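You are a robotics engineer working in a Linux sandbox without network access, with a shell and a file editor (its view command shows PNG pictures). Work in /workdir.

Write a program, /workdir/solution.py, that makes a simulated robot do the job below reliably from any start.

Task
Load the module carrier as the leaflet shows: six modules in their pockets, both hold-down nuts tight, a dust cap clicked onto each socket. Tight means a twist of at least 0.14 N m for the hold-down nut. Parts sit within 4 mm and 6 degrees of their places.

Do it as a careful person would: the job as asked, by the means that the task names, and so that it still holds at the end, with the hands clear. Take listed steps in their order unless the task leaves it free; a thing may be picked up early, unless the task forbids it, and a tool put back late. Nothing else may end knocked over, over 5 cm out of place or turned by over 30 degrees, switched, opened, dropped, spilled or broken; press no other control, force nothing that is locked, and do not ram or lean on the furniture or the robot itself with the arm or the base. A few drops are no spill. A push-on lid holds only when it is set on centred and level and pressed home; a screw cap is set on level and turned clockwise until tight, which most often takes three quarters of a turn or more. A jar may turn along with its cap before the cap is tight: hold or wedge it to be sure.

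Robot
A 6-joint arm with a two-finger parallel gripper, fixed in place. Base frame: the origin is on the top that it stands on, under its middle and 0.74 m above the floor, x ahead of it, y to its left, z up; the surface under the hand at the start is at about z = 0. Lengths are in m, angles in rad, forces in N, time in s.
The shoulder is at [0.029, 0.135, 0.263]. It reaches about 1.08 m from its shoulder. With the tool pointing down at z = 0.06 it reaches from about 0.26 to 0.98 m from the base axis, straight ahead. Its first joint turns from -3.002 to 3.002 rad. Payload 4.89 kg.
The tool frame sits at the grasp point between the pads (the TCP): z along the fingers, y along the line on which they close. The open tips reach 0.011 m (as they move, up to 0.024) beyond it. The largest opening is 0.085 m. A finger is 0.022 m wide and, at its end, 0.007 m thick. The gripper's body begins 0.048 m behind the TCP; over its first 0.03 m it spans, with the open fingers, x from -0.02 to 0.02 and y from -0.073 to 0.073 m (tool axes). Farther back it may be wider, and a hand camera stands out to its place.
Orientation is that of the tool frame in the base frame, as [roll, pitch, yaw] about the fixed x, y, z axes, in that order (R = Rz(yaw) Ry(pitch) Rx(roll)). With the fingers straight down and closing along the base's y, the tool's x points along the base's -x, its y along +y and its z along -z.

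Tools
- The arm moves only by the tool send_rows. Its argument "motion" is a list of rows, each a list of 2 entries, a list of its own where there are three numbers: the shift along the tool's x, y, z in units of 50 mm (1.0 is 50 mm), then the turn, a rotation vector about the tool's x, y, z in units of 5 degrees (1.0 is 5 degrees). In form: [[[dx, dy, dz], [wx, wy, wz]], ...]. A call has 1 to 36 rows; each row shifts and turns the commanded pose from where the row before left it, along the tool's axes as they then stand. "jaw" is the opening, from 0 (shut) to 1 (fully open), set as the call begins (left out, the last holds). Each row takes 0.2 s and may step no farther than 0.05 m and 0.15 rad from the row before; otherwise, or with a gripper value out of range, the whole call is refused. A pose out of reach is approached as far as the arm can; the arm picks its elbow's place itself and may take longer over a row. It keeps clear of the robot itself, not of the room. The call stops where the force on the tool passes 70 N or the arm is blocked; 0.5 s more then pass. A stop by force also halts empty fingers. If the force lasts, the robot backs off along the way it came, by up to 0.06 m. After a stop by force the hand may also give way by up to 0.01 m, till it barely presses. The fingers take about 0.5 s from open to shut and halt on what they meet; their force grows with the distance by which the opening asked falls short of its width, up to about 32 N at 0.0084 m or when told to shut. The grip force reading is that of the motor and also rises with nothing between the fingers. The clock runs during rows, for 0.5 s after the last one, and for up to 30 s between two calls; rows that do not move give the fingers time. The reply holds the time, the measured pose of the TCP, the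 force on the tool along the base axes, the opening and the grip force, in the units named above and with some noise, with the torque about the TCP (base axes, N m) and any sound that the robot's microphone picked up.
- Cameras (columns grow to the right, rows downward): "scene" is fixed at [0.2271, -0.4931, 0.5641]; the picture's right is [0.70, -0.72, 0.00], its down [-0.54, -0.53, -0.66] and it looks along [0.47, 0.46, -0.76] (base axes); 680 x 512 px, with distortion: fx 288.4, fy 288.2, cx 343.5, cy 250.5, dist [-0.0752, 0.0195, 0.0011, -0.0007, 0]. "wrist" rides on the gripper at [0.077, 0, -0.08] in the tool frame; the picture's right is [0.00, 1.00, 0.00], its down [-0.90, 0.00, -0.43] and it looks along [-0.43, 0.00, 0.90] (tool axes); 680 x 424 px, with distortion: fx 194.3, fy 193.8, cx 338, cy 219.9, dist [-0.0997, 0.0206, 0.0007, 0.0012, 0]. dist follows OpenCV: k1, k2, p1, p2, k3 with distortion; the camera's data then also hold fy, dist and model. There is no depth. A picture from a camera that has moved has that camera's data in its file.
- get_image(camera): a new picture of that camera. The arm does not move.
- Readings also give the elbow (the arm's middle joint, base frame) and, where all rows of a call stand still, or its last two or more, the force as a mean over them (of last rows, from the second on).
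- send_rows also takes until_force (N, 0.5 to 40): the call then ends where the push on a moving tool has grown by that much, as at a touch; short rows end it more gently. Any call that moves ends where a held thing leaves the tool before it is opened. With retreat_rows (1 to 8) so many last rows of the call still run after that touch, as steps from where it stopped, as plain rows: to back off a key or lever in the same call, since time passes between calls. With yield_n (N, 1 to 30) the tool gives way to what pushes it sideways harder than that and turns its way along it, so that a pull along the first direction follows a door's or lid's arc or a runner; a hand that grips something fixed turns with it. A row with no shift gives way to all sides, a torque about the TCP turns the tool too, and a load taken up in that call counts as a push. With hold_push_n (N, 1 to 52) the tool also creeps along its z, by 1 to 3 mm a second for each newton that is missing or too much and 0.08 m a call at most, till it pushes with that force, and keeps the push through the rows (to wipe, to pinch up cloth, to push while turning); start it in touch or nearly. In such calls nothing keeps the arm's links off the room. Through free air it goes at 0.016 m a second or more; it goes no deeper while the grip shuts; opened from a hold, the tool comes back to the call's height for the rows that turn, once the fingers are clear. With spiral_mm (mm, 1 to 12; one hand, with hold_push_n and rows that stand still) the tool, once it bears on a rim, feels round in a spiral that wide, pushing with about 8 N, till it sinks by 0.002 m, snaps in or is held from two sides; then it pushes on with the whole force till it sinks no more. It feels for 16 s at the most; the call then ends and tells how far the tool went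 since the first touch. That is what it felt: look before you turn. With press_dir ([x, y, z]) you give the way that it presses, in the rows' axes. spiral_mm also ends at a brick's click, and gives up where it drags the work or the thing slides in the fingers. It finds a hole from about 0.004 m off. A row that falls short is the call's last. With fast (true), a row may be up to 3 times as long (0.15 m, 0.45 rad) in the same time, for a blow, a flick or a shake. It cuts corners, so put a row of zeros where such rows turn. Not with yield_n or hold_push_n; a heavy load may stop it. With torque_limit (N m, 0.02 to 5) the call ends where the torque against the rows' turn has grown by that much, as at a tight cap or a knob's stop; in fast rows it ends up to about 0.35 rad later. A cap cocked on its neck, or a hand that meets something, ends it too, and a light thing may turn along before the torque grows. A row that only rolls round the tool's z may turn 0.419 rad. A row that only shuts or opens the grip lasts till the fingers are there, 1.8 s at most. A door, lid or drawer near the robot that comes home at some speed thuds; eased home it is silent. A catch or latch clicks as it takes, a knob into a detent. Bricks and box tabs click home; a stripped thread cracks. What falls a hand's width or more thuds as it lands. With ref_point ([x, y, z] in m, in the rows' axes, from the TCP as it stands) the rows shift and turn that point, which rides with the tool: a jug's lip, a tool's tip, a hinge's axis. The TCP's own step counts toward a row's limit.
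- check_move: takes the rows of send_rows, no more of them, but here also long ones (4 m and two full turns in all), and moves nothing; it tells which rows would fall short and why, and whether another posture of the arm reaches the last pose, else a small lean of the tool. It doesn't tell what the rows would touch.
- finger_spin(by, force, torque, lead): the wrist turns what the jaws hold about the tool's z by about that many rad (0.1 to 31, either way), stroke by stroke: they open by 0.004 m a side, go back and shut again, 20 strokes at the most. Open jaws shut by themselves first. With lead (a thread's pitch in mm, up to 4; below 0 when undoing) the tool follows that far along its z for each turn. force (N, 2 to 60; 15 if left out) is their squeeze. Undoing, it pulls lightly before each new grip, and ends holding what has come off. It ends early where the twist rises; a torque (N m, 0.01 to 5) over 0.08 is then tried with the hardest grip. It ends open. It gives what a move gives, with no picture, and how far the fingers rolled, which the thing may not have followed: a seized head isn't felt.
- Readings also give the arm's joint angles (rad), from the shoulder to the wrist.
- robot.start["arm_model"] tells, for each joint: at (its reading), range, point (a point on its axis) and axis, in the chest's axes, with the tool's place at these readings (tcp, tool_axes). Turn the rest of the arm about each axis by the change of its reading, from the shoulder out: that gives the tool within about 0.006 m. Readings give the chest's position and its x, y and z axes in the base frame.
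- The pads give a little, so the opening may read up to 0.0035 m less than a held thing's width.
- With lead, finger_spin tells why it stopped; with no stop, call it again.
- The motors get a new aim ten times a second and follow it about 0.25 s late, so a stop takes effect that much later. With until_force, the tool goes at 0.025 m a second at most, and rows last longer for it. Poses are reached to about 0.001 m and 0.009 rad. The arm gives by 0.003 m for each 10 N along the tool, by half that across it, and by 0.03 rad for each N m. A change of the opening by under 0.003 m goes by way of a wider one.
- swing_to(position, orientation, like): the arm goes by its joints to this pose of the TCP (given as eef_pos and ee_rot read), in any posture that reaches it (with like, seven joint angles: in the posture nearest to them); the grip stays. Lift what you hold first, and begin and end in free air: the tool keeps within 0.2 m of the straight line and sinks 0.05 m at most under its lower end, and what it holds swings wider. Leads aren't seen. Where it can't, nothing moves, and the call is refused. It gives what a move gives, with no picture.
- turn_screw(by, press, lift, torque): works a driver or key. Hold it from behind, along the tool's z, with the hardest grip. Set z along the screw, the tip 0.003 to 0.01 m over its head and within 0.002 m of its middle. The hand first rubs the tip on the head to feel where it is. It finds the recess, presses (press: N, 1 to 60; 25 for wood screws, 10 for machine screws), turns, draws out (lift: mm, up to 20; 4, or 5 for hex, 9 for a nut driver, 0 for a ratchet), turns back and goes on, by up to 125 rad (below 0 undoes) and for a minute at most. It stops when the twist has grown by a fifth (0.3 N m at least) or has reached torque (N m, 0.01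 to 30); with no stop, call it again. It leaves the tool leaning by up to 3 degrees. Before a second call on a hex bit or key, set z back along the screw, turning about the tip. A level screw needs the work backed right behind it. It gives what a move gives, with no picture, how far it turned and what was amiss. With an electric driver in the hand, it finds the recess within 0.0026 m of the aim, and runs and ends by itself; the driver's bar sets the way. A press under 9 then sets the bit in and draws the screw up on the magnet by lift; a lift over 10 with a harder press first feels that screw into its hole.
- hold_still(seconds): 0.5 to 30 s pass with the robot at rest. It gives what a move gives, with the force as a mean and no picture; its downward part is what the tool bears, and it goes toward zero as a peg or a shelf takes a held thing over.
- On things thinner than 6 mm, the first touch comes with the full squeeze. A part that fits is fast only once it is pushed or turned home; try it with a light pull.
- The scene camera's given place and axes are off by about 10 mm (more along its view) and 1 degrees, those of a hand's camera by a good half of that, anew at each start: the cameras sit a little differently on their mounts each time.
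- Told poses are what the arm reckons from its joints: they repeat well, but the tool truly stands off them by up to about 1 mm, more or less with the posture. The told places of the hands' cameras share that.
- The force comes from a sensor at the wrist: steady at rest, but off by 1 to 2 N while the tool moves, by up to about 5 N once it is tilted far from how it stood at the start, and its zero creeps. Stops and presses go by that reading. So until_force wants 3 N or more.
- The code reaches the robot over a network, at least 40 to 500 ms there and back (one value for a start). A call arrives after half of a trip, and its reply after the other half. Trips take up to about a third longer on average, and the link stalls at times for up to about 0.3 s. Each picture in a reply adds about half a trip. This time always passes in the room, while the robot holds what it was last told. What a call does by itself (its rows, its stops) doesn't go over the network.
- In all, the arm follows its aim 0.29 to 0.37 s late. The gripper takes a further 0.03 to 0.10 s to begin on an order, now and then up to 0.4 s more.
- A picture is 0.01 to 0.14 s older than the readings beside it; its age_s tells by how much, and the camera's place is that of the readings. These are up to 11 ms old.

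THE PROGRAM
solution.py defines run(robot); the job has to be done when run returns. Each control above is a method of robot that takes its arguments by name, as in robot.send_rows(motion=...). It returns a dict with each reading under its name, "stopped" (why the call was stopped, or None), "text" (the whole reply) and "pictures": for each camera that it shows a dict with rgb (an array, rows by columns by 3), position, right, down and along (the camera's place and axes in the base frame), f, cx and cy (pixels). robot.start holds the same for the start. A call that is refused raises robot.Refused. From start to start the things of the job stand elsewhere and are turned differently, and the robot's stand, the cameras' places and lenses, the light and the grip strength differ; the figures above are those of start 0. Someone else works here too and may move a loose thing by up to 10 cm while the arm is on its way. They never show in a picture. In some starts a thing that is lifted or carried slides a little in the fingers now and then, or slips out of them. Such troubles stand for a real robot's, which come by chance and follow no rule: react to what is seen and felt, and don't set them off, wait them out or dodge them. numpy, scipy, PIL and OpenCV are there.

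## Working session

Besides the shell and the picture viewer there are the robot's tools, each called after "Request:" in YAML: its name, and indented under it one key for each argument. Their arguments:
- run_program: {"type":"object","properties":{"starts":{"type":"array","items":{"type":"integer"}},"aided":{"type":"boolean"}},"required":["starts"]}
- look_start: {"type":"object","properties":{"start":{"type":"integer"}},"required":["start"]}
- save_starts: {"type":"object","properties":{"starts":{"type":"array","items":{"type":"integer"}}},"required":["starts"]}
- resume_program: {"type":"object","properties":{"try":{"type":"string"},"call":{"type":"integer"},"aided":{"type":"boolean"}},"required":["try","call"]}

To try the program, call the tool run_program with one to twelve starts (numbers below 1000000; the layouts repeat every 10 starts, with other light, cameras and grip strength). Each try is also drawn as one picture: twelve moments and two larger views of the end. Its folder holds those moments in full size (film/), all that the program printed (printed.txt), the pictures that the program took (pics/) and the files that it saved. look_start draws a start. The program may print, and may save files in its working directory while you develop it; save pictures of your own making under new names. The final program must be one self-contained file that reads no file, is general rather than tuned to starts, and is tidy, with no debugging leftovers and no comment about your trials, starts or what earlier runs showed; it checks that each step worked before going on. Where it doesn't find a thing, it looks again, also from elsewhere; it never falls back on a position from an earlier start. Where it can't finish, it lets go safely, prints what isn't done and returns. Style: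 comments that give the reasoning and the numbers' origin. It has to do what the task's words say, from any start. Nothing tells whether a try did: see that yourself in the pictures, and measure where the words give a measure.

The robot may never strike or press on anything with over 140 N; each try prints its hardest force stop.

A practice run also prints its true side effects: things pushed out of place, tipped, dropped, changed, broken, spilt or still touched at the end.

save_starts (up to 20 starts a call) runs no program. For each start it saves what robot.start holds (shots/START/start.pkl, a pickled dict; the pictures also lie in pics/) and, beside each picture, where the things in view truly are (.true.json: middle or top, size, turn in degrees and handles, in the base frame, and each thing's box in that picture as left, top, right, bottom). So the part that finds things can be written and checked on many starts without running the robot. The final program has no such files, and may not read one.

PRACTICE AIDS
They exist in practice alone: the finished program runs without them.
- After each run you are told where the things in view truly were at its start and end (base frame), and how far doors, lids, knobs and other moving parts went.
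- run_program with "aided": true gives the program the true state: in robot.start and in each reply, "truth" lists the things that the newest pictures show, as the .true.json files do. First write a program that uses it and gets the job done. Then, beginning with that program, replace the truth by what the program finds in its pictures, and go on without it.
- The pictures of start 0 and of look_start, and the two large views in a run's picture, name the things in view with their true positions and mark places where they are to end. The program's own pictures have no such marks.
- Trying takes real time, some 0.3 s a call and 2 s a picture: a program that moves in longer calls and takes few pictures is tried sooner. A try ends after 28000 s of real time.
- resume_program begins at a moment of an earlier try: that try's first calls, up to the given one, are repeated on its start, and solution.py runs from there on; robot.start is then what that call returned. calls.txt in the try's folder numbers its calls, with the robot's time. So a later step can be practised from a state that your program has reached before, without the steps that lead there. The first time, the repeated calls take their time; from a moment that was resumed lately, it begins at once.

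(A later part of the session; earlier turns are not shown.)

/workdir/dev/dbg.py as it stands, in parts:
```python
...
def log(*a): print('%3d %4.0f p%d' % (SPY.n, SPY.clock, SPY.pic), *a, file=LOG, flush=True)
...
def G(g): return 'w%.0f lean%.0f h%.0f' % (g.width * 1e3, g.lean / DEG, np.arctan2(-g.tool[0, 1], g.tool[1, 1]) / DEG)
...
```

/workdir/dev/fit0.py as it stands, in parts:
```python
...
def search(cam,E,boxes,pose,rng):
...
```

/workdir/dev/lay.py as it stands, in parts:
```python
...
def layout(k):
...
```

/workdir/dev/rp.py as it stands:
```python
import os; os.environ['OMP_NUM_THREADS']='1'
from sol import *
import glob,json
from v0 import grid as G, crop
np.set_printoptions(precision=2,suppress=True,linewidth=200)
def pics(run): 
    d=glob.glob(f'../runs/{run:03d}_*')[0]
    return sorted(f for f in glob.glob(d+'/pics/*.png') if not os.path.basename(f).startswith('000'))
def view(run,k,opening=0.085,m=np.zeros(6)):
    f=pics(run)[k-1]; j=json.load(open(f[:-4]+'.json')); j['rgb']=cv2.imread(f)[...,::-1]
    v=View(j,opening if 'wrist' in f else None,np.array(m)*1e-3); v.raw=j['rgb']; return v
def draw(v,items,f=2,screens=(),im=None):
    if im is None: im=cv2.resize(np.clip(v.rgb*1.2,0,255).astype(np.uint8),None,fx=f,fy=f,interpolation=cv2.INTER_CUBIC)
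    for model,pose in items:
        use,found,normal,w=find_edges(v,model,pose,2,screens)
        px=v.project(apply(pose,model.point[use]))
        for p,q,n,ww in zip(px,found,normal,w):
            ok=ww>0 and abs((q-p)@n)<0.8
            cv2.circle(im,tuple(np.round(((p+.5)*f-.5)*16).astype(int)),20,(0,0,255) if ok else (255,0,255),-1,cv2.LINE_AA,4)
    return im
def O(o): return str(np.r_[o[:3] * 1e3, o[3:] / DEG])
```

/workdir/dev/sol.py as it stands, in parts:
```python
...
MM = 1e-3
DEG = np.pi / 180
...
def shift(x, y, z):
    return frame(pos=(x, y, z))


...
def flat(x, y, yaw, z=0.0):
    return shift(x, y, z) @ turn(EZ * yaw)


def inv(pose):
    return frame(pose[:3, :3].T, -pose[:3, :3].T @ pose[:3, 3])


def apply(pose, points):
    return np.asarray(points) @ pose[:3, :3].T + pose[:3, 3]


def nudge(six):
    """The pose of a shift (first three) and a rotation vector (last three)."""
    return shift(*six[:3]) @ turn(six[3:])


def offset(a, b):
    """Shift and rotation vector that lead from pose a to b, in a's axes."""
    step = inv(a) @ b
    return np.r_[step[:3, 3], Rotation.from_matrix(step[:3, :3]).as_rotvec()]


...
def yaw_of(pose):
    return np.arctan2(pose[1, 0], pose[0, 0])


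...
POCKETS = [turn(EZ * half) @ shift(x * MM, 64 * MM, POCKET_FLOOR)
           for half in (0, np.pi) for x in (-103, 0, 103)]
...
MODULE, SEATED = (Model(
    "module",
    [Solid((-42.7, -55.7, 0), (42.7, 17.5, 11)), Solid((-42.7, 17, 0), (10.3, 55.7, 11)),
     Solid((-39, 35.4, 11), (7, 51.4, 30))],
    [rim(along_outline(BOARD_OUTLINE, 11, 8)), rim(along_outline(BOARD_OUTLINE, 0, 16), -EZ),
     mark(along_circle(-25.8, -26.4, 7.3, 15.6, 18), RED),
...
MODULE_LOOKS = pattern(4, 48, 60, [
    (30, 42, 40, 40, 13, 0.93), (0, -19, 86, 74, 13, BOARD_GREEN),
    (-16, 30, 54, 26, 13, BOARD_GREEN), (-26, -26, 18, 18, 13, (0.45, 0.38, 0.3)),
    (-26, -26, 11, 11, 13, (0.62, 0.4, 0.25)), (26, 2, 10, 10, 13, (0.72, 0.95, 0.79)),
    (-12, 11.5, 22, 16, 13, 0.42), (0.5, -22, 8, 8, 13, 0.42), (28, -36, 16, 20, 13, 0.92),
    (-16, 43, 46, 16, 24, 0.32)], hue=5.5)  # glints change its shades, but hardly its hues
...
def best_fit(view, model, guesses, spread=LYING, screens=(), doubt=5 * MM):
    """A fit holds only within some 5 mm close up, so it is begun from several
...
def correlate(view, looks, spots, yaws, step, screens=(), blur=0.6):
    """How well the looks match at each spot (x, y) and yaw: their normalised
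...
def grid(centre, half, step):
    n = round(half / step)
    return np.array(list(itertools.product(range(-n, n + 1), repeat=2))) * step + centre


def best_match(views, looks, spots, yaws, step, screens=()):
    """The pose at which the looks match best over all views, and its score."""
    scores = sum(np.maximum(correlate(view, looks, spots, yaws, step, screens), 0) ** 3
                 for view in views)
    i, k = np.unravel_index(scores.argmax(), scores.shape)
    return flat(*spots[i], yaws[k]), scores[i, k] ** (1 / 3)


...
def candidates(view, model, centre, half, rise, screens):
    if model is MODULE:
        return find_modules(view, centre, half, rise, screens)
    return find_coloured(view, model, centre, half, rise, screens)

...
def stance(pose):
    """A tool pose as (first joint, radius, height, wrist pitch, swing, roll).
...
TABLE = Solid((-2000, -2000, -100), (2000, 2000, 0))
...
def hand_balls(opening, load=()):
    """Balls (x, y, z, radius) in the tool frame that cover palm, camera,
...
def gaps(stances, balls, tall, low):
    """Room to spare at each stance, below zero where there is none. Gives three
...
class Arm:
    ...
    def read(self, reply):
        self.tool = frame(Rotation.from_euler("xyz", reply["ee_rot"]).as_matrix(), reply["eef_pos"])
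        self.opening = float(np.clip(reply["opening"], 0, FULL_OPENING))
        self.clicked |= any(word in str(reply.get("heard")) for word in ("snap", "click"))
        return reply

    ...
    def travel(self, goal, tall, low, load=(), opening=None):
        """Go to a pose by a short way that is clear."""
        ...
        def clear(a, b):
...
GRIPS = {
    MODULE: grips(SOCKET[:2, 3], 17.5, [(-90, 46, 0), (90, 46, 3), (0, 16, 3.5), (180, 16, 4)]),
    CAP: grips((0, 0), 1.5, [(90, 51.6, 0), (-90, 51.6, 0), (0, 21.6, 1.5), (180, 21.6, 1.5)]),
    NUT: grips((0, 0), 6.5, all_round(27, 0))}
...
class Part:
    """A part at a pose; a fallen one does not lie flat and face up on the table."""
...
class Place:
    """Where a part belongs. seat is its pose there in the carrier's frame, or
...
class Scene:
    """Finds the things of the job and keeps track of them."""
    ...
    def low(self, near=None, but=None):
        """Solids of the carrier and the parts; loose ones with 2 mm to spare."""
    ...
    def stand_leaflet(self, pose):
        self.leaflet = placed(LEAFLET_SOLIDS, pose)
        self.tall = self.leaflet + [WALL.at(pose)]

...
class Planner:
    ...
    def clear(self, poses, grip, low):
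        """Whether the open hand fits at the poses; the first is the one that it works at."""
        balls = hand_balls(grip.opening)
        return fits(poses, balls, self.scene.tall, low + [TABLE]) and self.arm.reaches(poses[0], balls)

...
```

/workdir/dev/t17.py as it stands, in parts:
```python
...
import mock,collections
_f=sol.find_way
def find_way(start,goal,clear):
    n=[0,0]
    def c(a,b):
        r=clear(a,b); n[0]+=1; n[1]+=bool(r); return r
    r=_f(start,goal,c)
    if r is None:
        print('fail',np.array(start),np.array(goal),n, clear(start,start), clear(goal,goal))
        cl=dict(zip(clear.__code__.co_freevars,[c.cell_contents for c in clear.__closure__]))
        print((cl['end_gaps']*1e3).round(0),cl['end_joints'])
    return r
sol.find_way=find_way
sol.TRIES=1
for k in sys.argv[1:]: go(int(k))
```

View /workdir/runs/011_start24/film.png

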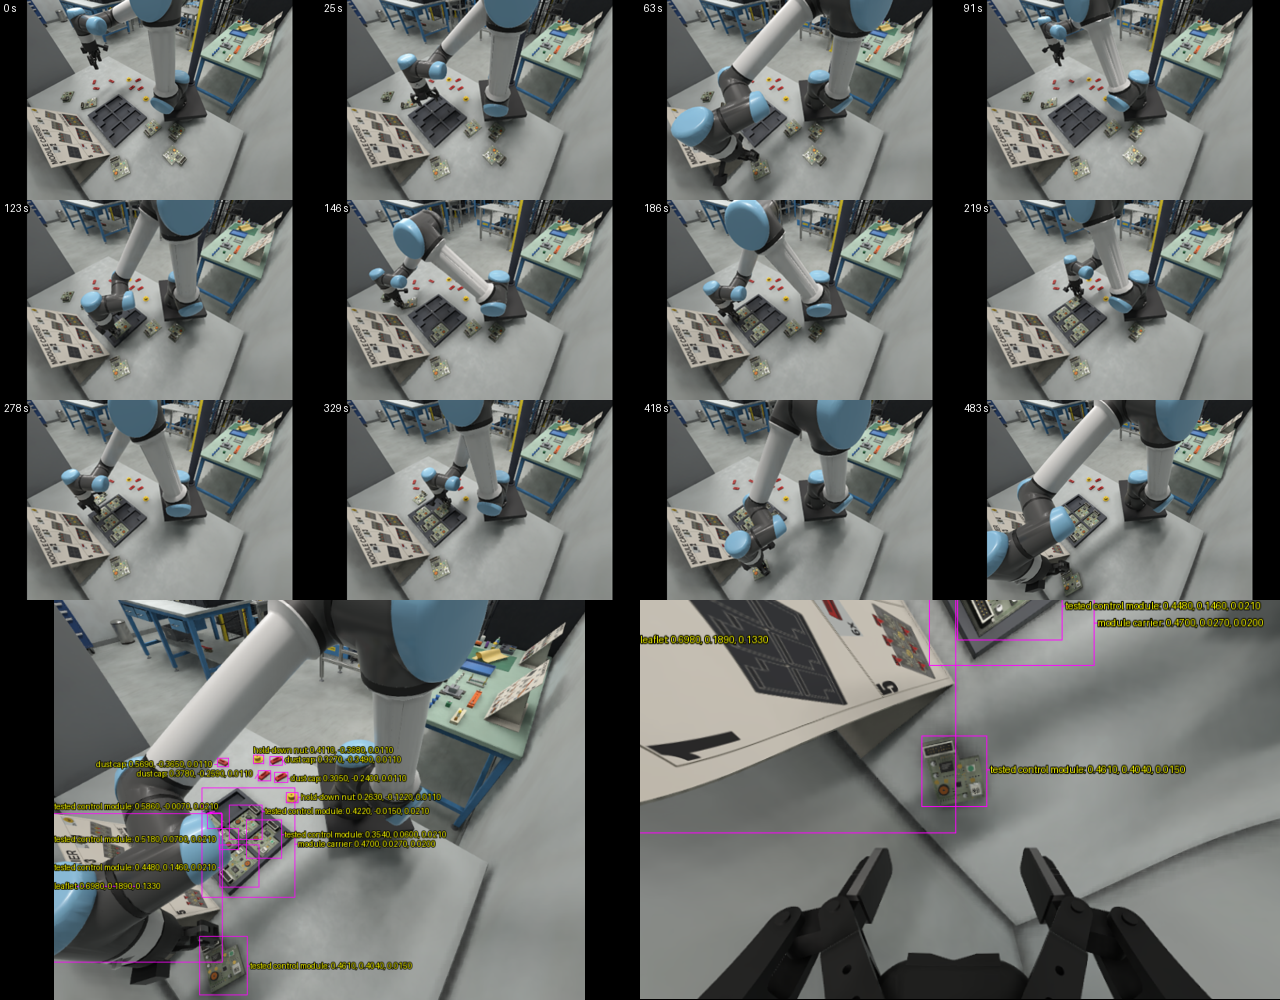

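```bash
cd /workdir/runs; head -12 011_start24/log.txt | cut -c1-200; awk '$1>=196 && $1<=215' 011_start24/log.txt | cut -c1-220;  grep -h "calibrate\|find_leaflet\|find_carrier" 011_*/log.txt | cut -c1-150
```

```text
  5    5 p3 find_carrier (0.4738 0.0249 0.0000 y132.4 t0.0) 1.00 
  7   12 p4 find_leaflet (0.7088 0.2063 0.0000 y-46.5 t0.0) views 4 [5.6s]
  7   12 p4 stand_leaflet (0.7088 0.2063 0.0000 y-46.5 t0.0) 
 16   38 p8 calibrate [  -9.9   -2.7   -0.5   -1.9   64.4 -139. ] (0.4703 0.0255 0.0000 y141.2 t0.0) err [ 0.3 -1.5  0. ] yaw 9.2 truetilt 0 
 16   38 p8 stand_leaflet (0.6725 0.2264 0.0000 y-37.5 t0.0) 
 16   38 p8 notice cn [2.1s]
 16   38 p8 notice ccmmmn [2.9s]
 16   38 p8 notice ccmmmn [2.0s]
 16   38 p8 notice ccccmmmmn [3.6s]
 19   63 p10 notice ccccmmmmn [2.1s]
 21   68 p11 notice ccccmmmmmmnn [3.8s]
 23   78 p12 notice cccmmmmmmnn [2.2s]
199  407 p73 notice ccccccmnn [2.5s]
199  407 p73 recover  [2.5s]
199  407 p73 plan drag module (0.4250 0.3404 0.0000 y-151.6 t0.0) w73 lean0 h-180 goal (0.3931 0.4147 0.0171 y-151.6 t180.0) err [ 3.  -1.6 -0. ] yaw 8.4 truetilt 0 
202  420 p74 notice ccccccmnn 
202  420 p74 plan drag module (0.4220 0.3456 0.0000 y-151.3 t0.0) w73 lean0 h-180 goal (0.4250 0.4104 0.0171 y-151.3 t180.0) err [-0.   3.6  0. ] yaw 8.7 truetilt 0 
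204  426 p74    stop stopped in row 11: the force on the tool changed by as much   [0.4, -0.4, 1.3]
206  428 p74    stop stopped in row 1: the force on the tool passed its limit at   [0.5, -0.6, 0.5]
211  440 p75 notice ccccccmnn [2.1s]
211  440 p75 find_dropped  [2.8s]
211  440 p75 rearrange  [2.8s]
211  440 p75 !! plan no module can be gripped
215  447 p76 notice ccccccmnn [2.4s]
215  447 p76 recover  [2.5s]
215  447 p76 !! plan no module can be gripped
  5    5 p3 find_carrier (0.5521 -0.0425 0.0000 y-44.9 t0.0) 0.99 
  7   11 p4 find_leaflet (0.7371 0.1589 0.0000 y-46.5 t0.0) views 4 [5.8s]
 16   40 p8 calibrate [ 7.2 -4.6  0.5 -2.9  0.8 -0.8] (0.5525 -0.0346 0.0000 y-44.8 t0.0) err [-0.5  0.4  0. ] yaw 0.2 truetilt 0 
  5    5 p3 find_carrier (0.5330 -0.0543 0.0000 y134.9 t0.0) 1.00 
  7   11 p4 find_leaflet (0.7562 0.1390 0.0000 y-45.0 t0.0) views 4 [5.4s]
 16   39 p8 calibrate [ 4.   0.8  5.1 -2.5  0.8  4.9] (0.5371 -0.0494 0.0000 y134.6 t0.0) err [0.1 0.6 0. ] yaw -0.4 truetilt 0 
  5    6 p3 find_carrier (0.5184 -0.1187 0.0000 y-47.5 t0.0) 1.00 
  7   13 p4 find_leaflet (0.7580 0.0681 0.0000 y-42.0 t0.0) views 4 [5.5s]
 16   40 p8 calibrate [ 7.  -6.9 -1.2 -4.4  3.4 -1.6] (0.5135 -0.1102 0.0000 y-47.3 t0.0) err [ 0.5 -0.2  0. ] yaw 0.7 truetilt 0 
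  5    5 p3 find_carrier (0.4738 0.0249 0.0000 y132.4 t0.0) 1.00 
  7   12 p4 find_leaflet (0.7088 0.2063 0.0000 y-46.5 t0.0) views 4 [5.6s]
 16   38 p8 calibrate [  -9.9   -2.7   -0.5   -1.9   64.4 -139. ] (0.4703 0.0255 0.0000 y141.2 t0.0) err [ 0.3 -1.5  0. ] yaw 9.2 truetilt 0 
  5    5 p3 find_carrier (0.3338 -0.4202 0.0000 y-83.9 t0.0) 0.99 
  7   12 p4 find_leaflet (0.6603 -0.3926 0.0000 y-88.5 t0.0) views 4 [5.7s]
 15   39 p8 calibrate [-1.1  1.4 -9.4 -3.2  8.9  2.8] (0.3324 -0.4172 0.0000 y-83.9 t0.0) err [ 0.4  0.8 -0. ] yaw 0.1 truetilt 0 
  5    8 p3 find_carrier (0.4041 -0.2266 0.0000 y-134.3 t0.0) 1.00 
  7   16 p4 find_leaflet (0.7123 0.1217 0.0000 y-45.0 t0.0) views 4 [5.1s]
 16   47 p8 calibrate [ 2.8 -4.9  5.1 -0.6 -8.8  0.5] (0.4026 -0.2257 0.0000 y-134.5 t0.0) err [ 0.6 -0.7 -0. ] yaw -0.5 truetilt 0 
  6   10 p3 find_carrier (0.3123 -0.3380 0.0000 y92.2 t0.0) 1.00 
  8   16 p4 find_leaflet (0.5738 -0.2855 0.0000 y-88.5 t0.0) views 4 [5.1s]
 16   39 p8 calibrate [ -1.5  -7.9  -8.8 -11.    4.7   1.9] (0.3069 -0.3416 0.0000 y92.3 t0.0) err [-0.1 -0.6 -0. ] yaw -0.7 truetilt 0 
  5    5 p3 find_carrier (0.5325 -0.0502 0.0000 y135.1 t0.0) 1.00 
  7   12 p4 find_leaflet (0.7475 0.1363 0.0000 y-46.5 t0.0) views 4 [5.7s]
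 16   40 p8 calibrate [  2.6   0.3  -6.8 -15.2  -0.8   1. ] (0.5367 -0.0490 0.0000 y135.0 t0.0) err [-0.3  1.   0. ] yaw 0.0 truetilt 0 
  5    6 p3 find_carrier (0.5045 -0.1021 0.0000 y131.5 t0.0) 1.00 
  7   13 p4 find_leaflet (0.7527 0.0761 0.0000 y-45.0 t0.0) views 4 [5.4s]
 16   41 p8 calibrate [-4.   4.1 11.7 -7.5 -5.   0.4] (0.5137 -0.1113 0.0000 y131.4 t0.0) err [ 0.7 -1.3 -0. ] yaw -0.6 truetilt 0 
  5    5 p3 find_carrier (0.4682 0.0276 0.0000 y132.3 t0.0) 1.00 
  7   12 p4 find_leaflet (0.6982 0.1940 0.0000 y-46.5 t0.0) views 4 [5.2s]
 16   39 p8 calibrate [-4.   1.5 -1.3 -3.9  6.5  1.3] (0.4705 0.0275 0.0000 y132.4 t0.0) err [ 0.5  0.5 -0. ] yaw 0.4 truetilt 0 
  5    8 p3 find_carrier (0.6696 0.2139 0.0000 y42.6 t0.0) 0.95 
  7   16 p4 find_leaflet (0.8642 0.0372 0.0000 y-138.0 t0.0) views 4 [5.7s]
 15   39 p8 calibrate [ 3.4  0.4  1.8 -5.8  1.6 -4.1] (0.6750 0.2144 0.0000 y42.8 t0.0) err [-0.   0.4  0. ] yaw -0.2 truetilt 0 
  5    8 p3 find_carrier (0.2111 -0.3542 0.0000 y3.8 t0.0) 0.97 
  7   15 p4 find_leaflet (0.5875 -0.3117 0.0000 y-88.5 t0.0) views 4 [5.4s]
 16   44 p8 calibrate [  4.8   1.8  -7.2 -12.    2.1   2. ] (0.2175 -0.3517 0.0000 y3.7 t0.0) err [-0.5  0.3 -0. ] yaw -0.3 truetilt 0 
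```

```bash
cd /workdir/dev; python3 - <<'E'
s=open('rp.py').read()
s=s.replace("d=glob.glob(f'../runs/{run:03d}_*')[0]","d=(glob.glob(f'../runs/{run:03d}_*')[0] if isinstance(run,int) else '../runs/%03d_start%d'%run)")
s+='''
def mount(run):
    import re
    l=[l for l in open('../runs/%03d_start%d/log.txt'%run) if 'calibrate [' in l][0]
    return [float(x) for x in re.search(r'\\[(.*?)\\]',l).group(1).split()]
'''
open('rp.py','w').write(s)
E
cat > t18.py <<'E'
from rp import *
ims=[]
for run,k,pose in (((11,25),41,flat(.4217,-.1478,59*DEG)),((11,32),40,flat(.3746,.1497,130*DEG))):
    v=view(run,k,.058,mount(run))
    print([ (p[:2,3],yaw_of(p)/DEG) for p in candidates(v,MODULE,pose[:2,3],.21,0,[])])
    p,s=best_fit(v,MODULE,[pose]); print(s,O(offset(pose,p)))
    print(best_match([v],MODULE_LOOKS,grid(pose[:2,3],8*MM,2*MM),yaw_of(pose)+np.arange(-4,5)*2.5*DEG,2*MM)[1], correlate(v,MODULE_LOOKS,grid(pose[:2,3],8*MM,8*MM),yaw_of(pose)+np.arange(-1,2)*5*DEG,4*MM,(),1.0).max())
    ims.append(v.raw.copy())
G(ims,2,'/workdir/pics/a.png')
E
python3 t18.py
```

```text
[(array([ 0.38, -0.3 ]), np.float64(-85.00000000000001))]
0.0 [0. 0. 0. 0. 0. 0.]
7.205728138615092e-07 0.009019408375024796
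[(array([ 0.5, -0. ]), np.float64(-50.00000000000001)), (array([0.43, 0.03]), np.float64(92.5))]
0.9214285714285714 [-1.19 -0.17  0.   -0.    0.   -0.27]
0.3911358416080475 0.40563297271728516
```

View /workdir/pics/a.png

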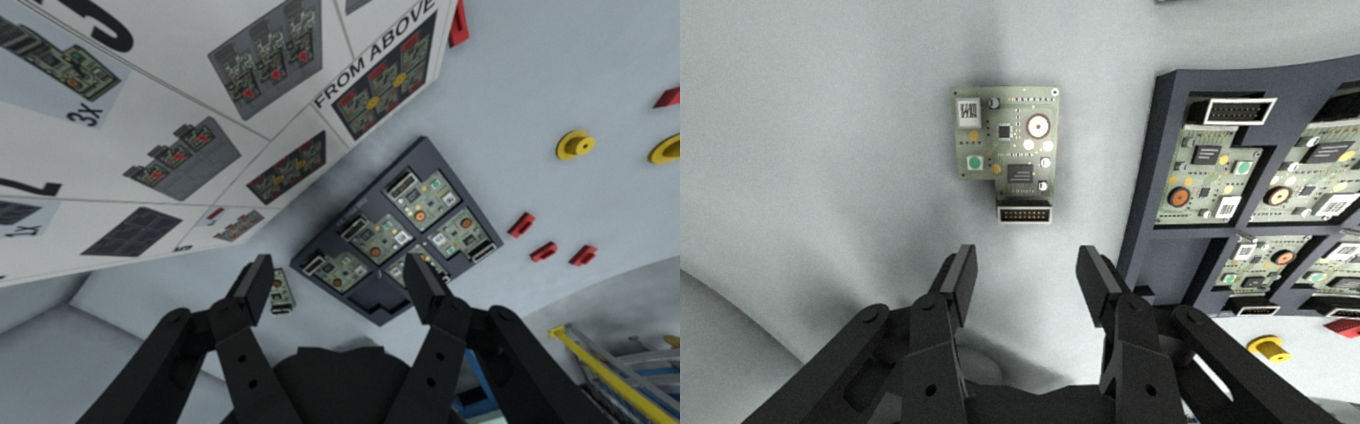

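```bash
cd /workdir/dev; ls ../runs/011_start25/pics | sed -n '1,8p;200,203p'; sed -i "s|return sorted(f for f in glob.glob(d+'/pics/\*.png') if not os.path.basename(f).startswith('000'))|return sorted((f for f in glob.glob(d+'/pics/*.png') if not os.path.basename(f).startswith('000')),key=lambda f:int(os.path.basename(f).split('_')[0]))|" rp.py; grep -n "return sorted" rp.py; python3 t18.py; du -sh ../runs; df -h /workdir | tail -1; cd ../runs; for k in 22 29 36 28 34; do echo "-- $k"; grep -E "!!|miss|recover|rearrange|press|FALLEN|plan (drag|park|tip)|went since|Traceback| False \[.* [01]\.[0-9][0-9] " 011_start$k/log.txt | grep -v "====" | sed -E 's/eef_pos.*finger_force//; s/ clock.*//' | cut -c1-190; done
```

```text
000_scene.json
000_scene.png
000_wrist.json
000_wrist.png
002_scene.json
002_scene.png
003_wrist.json
003_wrist.png
1122_wrist.png
1124_wrist.json
1124_wrist.png
1126_wrist.json
8:    return sorted((f for f in glob.glob(d+'/pics/*.png') if not os.path.basename(f).startswith('000')),key=lambda f:int(os.path.basename(f).split('_')[0]))
[(array([ 0.38, -0.31]), np.float64(-87.50000000000001)), (array([ 0.33, -0.26]), np.float64(84.99999999999999)), (array([ 0.32, -0.3 ]), np.float64(150.0))]
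0.9558823529411765 [ 0.91  0.79 -0.   -0.   -0.   -0.15]
0.410819411277771 0.361314982175827
[(array([ 0.5, -0. ]), np.float64(-50.00000000000001)), (array([0.43, 0.03]), np.float64(92.5))]
0.9214285714285714 [-1.19 -0.17  0.   -0.    0.   -0.27]
0.3911358416080475 0.40563297271728516
1.2G	../runs
/dev/vda        252G  2.7G   79G   4% /
-- 22
 63  157 p23    miss [ -65.6 -277.    -0.3    0.7    0.1  107.8] goal (0.6526 -0.1020 0.1048 y-137.5 t179.7) [-0.4, 0.59, 0.1, 0.0, 1.57, -1.14] rows 36
 63  157 p23 !! travel a move ended early (stopped in row 14: the held thing left the tool; the commanded pose is now the measured one)
 67  161 p24 recover  [1.7s]
121  258 p40 plan park module (0.2243 -0.0090 0.0000 y131.1 t0.0) w16 lean38 h-180 goal (0.3562 0.1036 0.0434 y131.1 t142.0) err [-0.7  0.  -0. ] yaw 0.1 truetilt 0 
133  280 p41 rearrange  [2.6s]
140  298 p43    miss [-1.  -0.1  0.3  0.1  0.   0. ] goal (0.3523 0.1100 0.1051 y40.9 t180.0) [-0.08, 0.28, 0.11, 0.0, 1.57, 2.35] rows 5
140  298 p43 !! take a move ended early (stopped in row 7: the held thing left the tool; the commanded pose is now the measured one)
144  302 p44 recover  [2.6s]
318  913 p95 seated cap 4 False [0. 0. 0. 0. 0. 0.] 0.00 err [ 1.5  0.2 -0.3] yaw -0.2 truetilt 0 
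319  913 p96 seated cap 4 False [0. 0. 0. 0. 0. 0.] 0.00 err [ 1.8  0.  -0.8] yaw 0.3 truetilt 0 
-- 29
 62  146 p24 !! take the fingers missed the module
 67  152 p25 recover  
120  245 p40 plan park module (0.1975 0.0669 0.0000 y64.8 t0.0) w46 lean60 h-90 goal (0.3882 0.0920 0.0379 y94.8 t120.0) err [ 0.5 -1.1  0. ] yaw -0.2 truetilt 0 
126  253 p41 plan park module (0.1963 0.0670 0.0000 y65.2 t0.0) w46 lean60 h-90 goal (0.3880 0.0918 0.0379 y95.2 t120.0) err [-0.7 -1.   0. ] yaw 0.2 truetilt 0 
138  276 p42 rearrange  [2.0s]
175  340 p52     send_rows : 36.8 | the tool went since the first touch: [-0.0003, 0.0011, -0.0092] | stopped in row 3: it sank and bears again, or is held from two sides; the commanded pose
237  727 p69    miss [ 131.7 -241.9   -1.1    0.5   -0.1  116.6] goal (0.4119 -0.3180 0.0892 y-177.6 t179.6) [-1.02, 0.45, 0.09, 0.0, 1.57, -1.07] rows 27
237  727 p69 !! travel a move ended early (stopped in row 12: the held thing left the tool; the commanded pose is now the measured one)
242  733 p70 notice ccccc FALLEN (0.1843 -0.6316 0.0126 y146.5 t129.9)err [-3.2 -1.7 -3.3] yaw 0.5 truetilt 130 
242  733 p70 recover dust c(0.192 -0.623 0.009 y-34.0 t130) 
242  733 p70 plan tip cap (0.1843 -0.6316 0.0126 y146.5 t129.9) w55 lean30 h-90 goal (0.1717 -0.6387 0.0566 y-123.5 t120.0) err [-3.2 -1.7 -3.3] yaw 0.5 truetilt 130 
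244  741 p71 notice ccccc FALLEN (0.1874 -0.6305 0.0173 y146.0 t130.4)err [-0.1 -0.7  1.4] yaw 0.0 truetilt 130 
244  741 p71 plan tip cap (0.1874 -0.6305 0.0173 y146.0 t130.4) w55 lean30 h-90 goal (0.1715 -0.6386 0.0566 y-124.0 t120.0) err [-0.1 -0.7  1.4] yaw 0.0 truetilt 130 
255  764 p72 notice cccccc FALLEN (0.1448 -0.6813 0.0185 y145.9 t130.1)err [ 0.4 -0.5  2.6] yaw -0.1 truetilt 130 FALLEN (0.0251 -0.6541 -0.0044 y96.9 t0.1)err [-2.9  1.9 -4.7] yaw -0.1 true
255  764 p72 rearrange dust c(0.149 -0.674 0.009 y-34.0 t130) [2.3s]
255  764 p72 plan tip cap (0.1448 -0.6813 0.0185 y145.9 t130.1) w55 lean30 h-90 goal (0.1232 -0.6890 0.0566 y-154.1 t120.0) err [ 0.4 -0.5  2.6] yaw -0.1 truetilt 130 
257  768 p73 notice ccccc FALLEN (0.1448 -0.6812 0.0181 y146.2 t130.4)err [ 0.3 -0.4  2.2] yaw 0.2 truetilt 130 [2.1s]
257  768 p73 plan tip cap (0.1448 -0.6812 0.0181 y146.2 t130.4) w55 lean30 h-90 goal (0.1233 -0.6891 0.0566 y-153.8 t120.0) err [ 0.3 -0.4  2.2] yaw 0.2 truetilt 130 
268  793 p74 rearrange  [2.5s]
293  837 p81    miss [ 118.1 -242.4    1.     0.5   -0.1    3.6] goal (0.4174 -0.4207 0.0890 y-177.5 t180.0) [-1.11, 0.54, 0.09, -0.0, 1.57, -1.16] rows 15
293  837 p81 !! travel a move ended early (stopped in row 7: the held thing left the tool; the commanded pose is now the measured one)
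298  843 p82 recover  
306  864 p84    miss [  55.1 -146.1    0.2    0.1   -0.3   73.9] goal (0.4169 -0.4208 0.0884 y-177.4 t179.8) [-1.11, 0.54, 0.09, 0.0, 1.57, -1.16] rows 26
306  864 p84 !! travel a move ended early (stopped in row 17: the held thing left the tool; the commanded pose is now the measured one)
311  870 p85 recover  
325  896 p89     send_rows : 36.7 | the tool went since the first touch: [0.0, 0.0002, -0.0007] | heard: snap | stopped in row 3: it sank and bears again, or is held from two sides; the comm
-- 36
 65  176 p25 !! lower the module slipped out of the fingers
 70  184 p26 recover  
 87  225 p32 plan park module (0.9736 0.5223 0.0000 y148.4 t0.0) w46 lean38 h90 goal (0.6822 0.4619 0.0414 y58.4 t142.0) err [-1.4 -1.7  0. ] yaw -0.6 truetilt 0 
 89  231 p33 plan park module (0.9753 0.5228 0.0000 y148.7 t0.0) w46 lean38 h90 goal (0.6824 0.4618 0.0414 y58.7 t142.0) err [ 0.3 -1.2  0. ] yaw -0.3 truetilt 0 
100  258 p34 rearrange  [1.7s]
117  298 p39 plan drag module (0.8349 0.6777 0.0000 y-75.7 t0.0) w19 lean30 h-90 goal (0.7460 0.6449 0.0383 y14.3 t150.0) err [0.9 0.7 0. ] yaw -0.7 truetilt 0 
119  304 p40 plan drag module (0.8342 0.6770 0.0000 y-75.5 t0.0) w19 lean30 h-90 goal (0.7452 0.6442 0.0383 y14.5 t150.0) err [ 0.2  0.  -0. ] yaw -0.5 truetilt 0 
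127  325 p41 rearrange  [2.2s]
-- 28
272  950 p85     send_rows : 38.0 | the tool went since the first touch: [0.0002, -0.0001, -0.0007] | heard: snap | stopped in row 3: it sank and bears again, or is held from two sides; the 
-- 34
114  244 p40 plan park module (0.4221 0.3420 0.0000 y-161.0 t0.0) w16 lean0 h-180 goal (0.4393 0.3117 0.0418 y-161.0 t180.0) err [ 0.1 -0.   0. ] yaw -1.0 truetilt 0 
116  251 p41 plan park module (0.4219 0.3418 0.0000 y-160.4 t0.0) w16 lean0 h-180 goal (0.4397 0.3120 0.0418 y-160.4 t180.0) err [-0.1 -0.2  0. ] yaw -0.4 truetilt 0 
127  270 p42 rearrange  [2.7s]
303  882 p93 seated cap 4 False [0. 0. 0. 0. 0. 0.] 0.00 err [ 0.8  0.  -0. ] yaw 0.5 truetilt 0 
304  882 p94 seated cap 4 False [0. 0. 0. 0. 0. 0.] 0.00 err [ 0.6  0.6 -0.3] yaw 0.7 truetilt 0 
```

```bash
cd /workdir/dev; cat > t19.py <<'E'
from lay import *
import sol
run=(11,37); v=view(run,39,.058,mount(run))
L=layout(7)
class A(Arm):
    def __init__(s): s.opening=.046
    def allows(s,st): return True
    def follow(s,p,o=None): print('ok',len(p)); s.tool=p[-1]
arm=A(); sc=Scene(arm); sc.carrier=flat(.2175,-.3517,3.7*DEG); sc.stand_leaflet(flat(.5875,-.3117,-88.5*DEG)@shift(0,-.0965,0))
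sc.places=[Place('m',MODULE,p,0) for p in POCKETS]
for p in sc.places[:5]: p.filled=True
part=Part(MODULE,flat(.1920,-.0775,73.9*DEG))
g=[g for g in GRIPS[MODULE] if abs(g.lean-60*DEG)<.01 and g.width>.04]
for grip in g:
  tool=part.pose@grip.tool; print(tool[:3,3],stance(tool))
  load=apply(inv(grip.tool),MODULE.point[::4]); goal=shift(0,0,.066)@flat(.3731,-.0414,0)@shift(*-tool[:2,3],0)@tool
  for rise in (.004,.012,.03):
    arm.tool=shift(0,0,rise)@tool
    balls=hand_balls(.046,load); j,b,o=gaps([stance(arm.tool)],balls,sc.tall,sc.low(part.pose)+[TABLE]); print(rise,j,(b*1e3).round(1),(o*1e3).round(0))
    try: arm.travel(goal,sc.tall,sc.low(),load)
    except Trouble as e: print(e)
E
python3 t19.py; awk '$1>=145 && $1<=150' ../runs/011_start37/log.txt | cut -c1-200; sed -n 145,151p ../runs/011_start37/calls.txt
```

```text
[ 0.14 -0.08  0.04] [-4.55 -0.09  0.04  0.64  2.47 -0.81]
0.004 [[-1.65 -2.83 -0.15  0.22  0.33  2.21]] [[-70.3  62.1 -50.5 -72.4 -54.7  62.8   5.4]] [[230. 284. 339. 437.  84. 121. 121. 138. 100. 104. 107. 112.   4.]]
no clear way to the next pose
0.012 [[-1.65 -2.74 -0.16  0.32  0.33  2.21]] [[-78.1  49.4 -56.4 -59.2 -51.8  64.7   5.4]] [[231. 284. 339. 437.  84. 123. 123. 138. 100. 104. 107. 112.  12.]]
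no clear way to the next pose
0.03 [[-1.65 -2.51 -0.17  0.56  0.33  2.21]] [[-52.7  10.2 -38.6 -17.2 -54.9  70.9   5.4]] [[233. 284. 339. 437.  86. 128. 127. 140. 103. 104. 110. 113.  30.]]
no clear way to the next pose
[ 0.15 -0.08  0.04] [-0.87  0.12  0.04  0.96  2.07 -0.32]
0.004 [[2.03 0.8  0.24 2.57 0.73 2.7 ]] [[ 47.2 137.3   5.6  33.8  60.3 185.6 187.8]] [[124. 124. 169. 269.  70. 114. 112. 120.  86.  81.  90.  90.   4.]]
ok 14
0.012 [[2.03 0.77 0.24 2.6  0.73 2.7 ]] [[ 47.2 137.3   1.   33.8  53.6 183.1 180.6]] [[127. 127. 169. 269.  75. 117. 115. 123.  91.  84.  93.  91.  12.]]
ok 11
0.03 [[2.03 0.69 0.24 2.67 0.73 2.7 ]] [[ 47.2 137.3  -7.   33.8  38.2 178.9 165.5]] [[135. 135. 169. 269.  84. 124. 122. 132. 102.  93. 100.  96.  30.]]
ok 13
145  314 p39 plan park module (0.1920 -0.0775 0.0000 y73.9 t0.0) w46 lean60 h-90 goal (0.3731 -0.0414 0.0379 y103.9 t120.0) err [-0.  -0.5  0. ] yaw 0.9 truetilt 0 
149  328 p39 !! travel no clear way to the next pose
150  330 p39 !! travel no clear way to the next pose
145 319.3 s check_move
146 321.1 s send_rows
147 324.3 s send_rows
148 326.4 s send_rows
149 328.0 s send_rows
150 330.1 s send_rows
151 332.3 s send_rows
```

```bash
cd /workdir/dev; python3 - <<'E'
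s=open('t19.py').read()
s=s.replace("for grip in g:","for grip in g[1:]:").replace("goal=shift(0,0,.066)@flat(.3731,-.0414,0)@shift(*-tool[:2,3],0)@tool","goal=shift(0,0,.066)@flat(.3731,-.0414,103.9*DEG-yaw_of(tool))@shift(*-tool[:2,3],0)@tool; print(yaw_of(tool)/DEG,stance(goal))")
s+='''
_f=sol.find_way
def fw(start,goal,clear):
    n=[0,0]
    def c(a,b):
        r=clear(a,b); n[0]+=1; n[1]+=bool(r); return r
    r=_f(start,goal,c); print(r is not None,n,end=' '); return r
sol.find_way=fw
rng=np.random.default_rng(0)
for i in range(14):
    arm.tool=shift(0,0,.004)@tool@nudge(rng.normal(0,1,6)*(1e-3,1e-3,1e-3,.003,.003,.003))
    try: arm.travel(goal,sc.tall,sc.low(),load)
    except Trouble as e: print(e)
'''
open('t19.py','w').write(s)
E
python3 t19.py
```

```text
[ 0.15 -0.08  0.04] [-0.87  0.12  0.04  0.96  2.07 -0.32]
163.9 [-0.9   0.23  0.1   1.01  1.21  0.22]
0.004 [[2.03 0.8  0.24 2.57 0.73 2.7 ]] [[ 47.2 137.3   5.6  33.8  60.3 185.6 187.8]] [[124. 124. 169. 269.  70. 114. 112. 120.  86.  81.  90.  90.   4.]]
ok 17
0.012 [[2.03 0.77 0.24 2.6  0.73 2.7 ]] [[ 47.2 137.3   1.   33.8  53.6 183.1 180.6]] [[127. 127. 169. 269.  75. 117. 115. 123.  91.  84.  93.  91.  12.]]
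ok 17
0.03 [[2.03 0.69 0.24 2.67 0.73 2.7 ]] [[ 47.2 137.3  -7.   33.8  38.2 178.9 165.5]] [[135. 135. 169. 269.  84. 124. 122. 132. 102.  93. 100.  96.  30.]]
ok 15
True [36, 7] ok 17
True [35, 7] ok 17
False [79, 3] no clear way to the next pose
True [38, 7] ok 17
True [36, 7] ok 17
False [79, 3] no clear way to the next pose
True [38, 7] ok 17
True [35, 7] ok 17
True [35, 7] ok 17
True [36, 7] ok 17
False [79, 3] no clear way to the next pose
True [35, 7] ok 17
True [35, 7] ok 17
True [35, 7] ok 17
```

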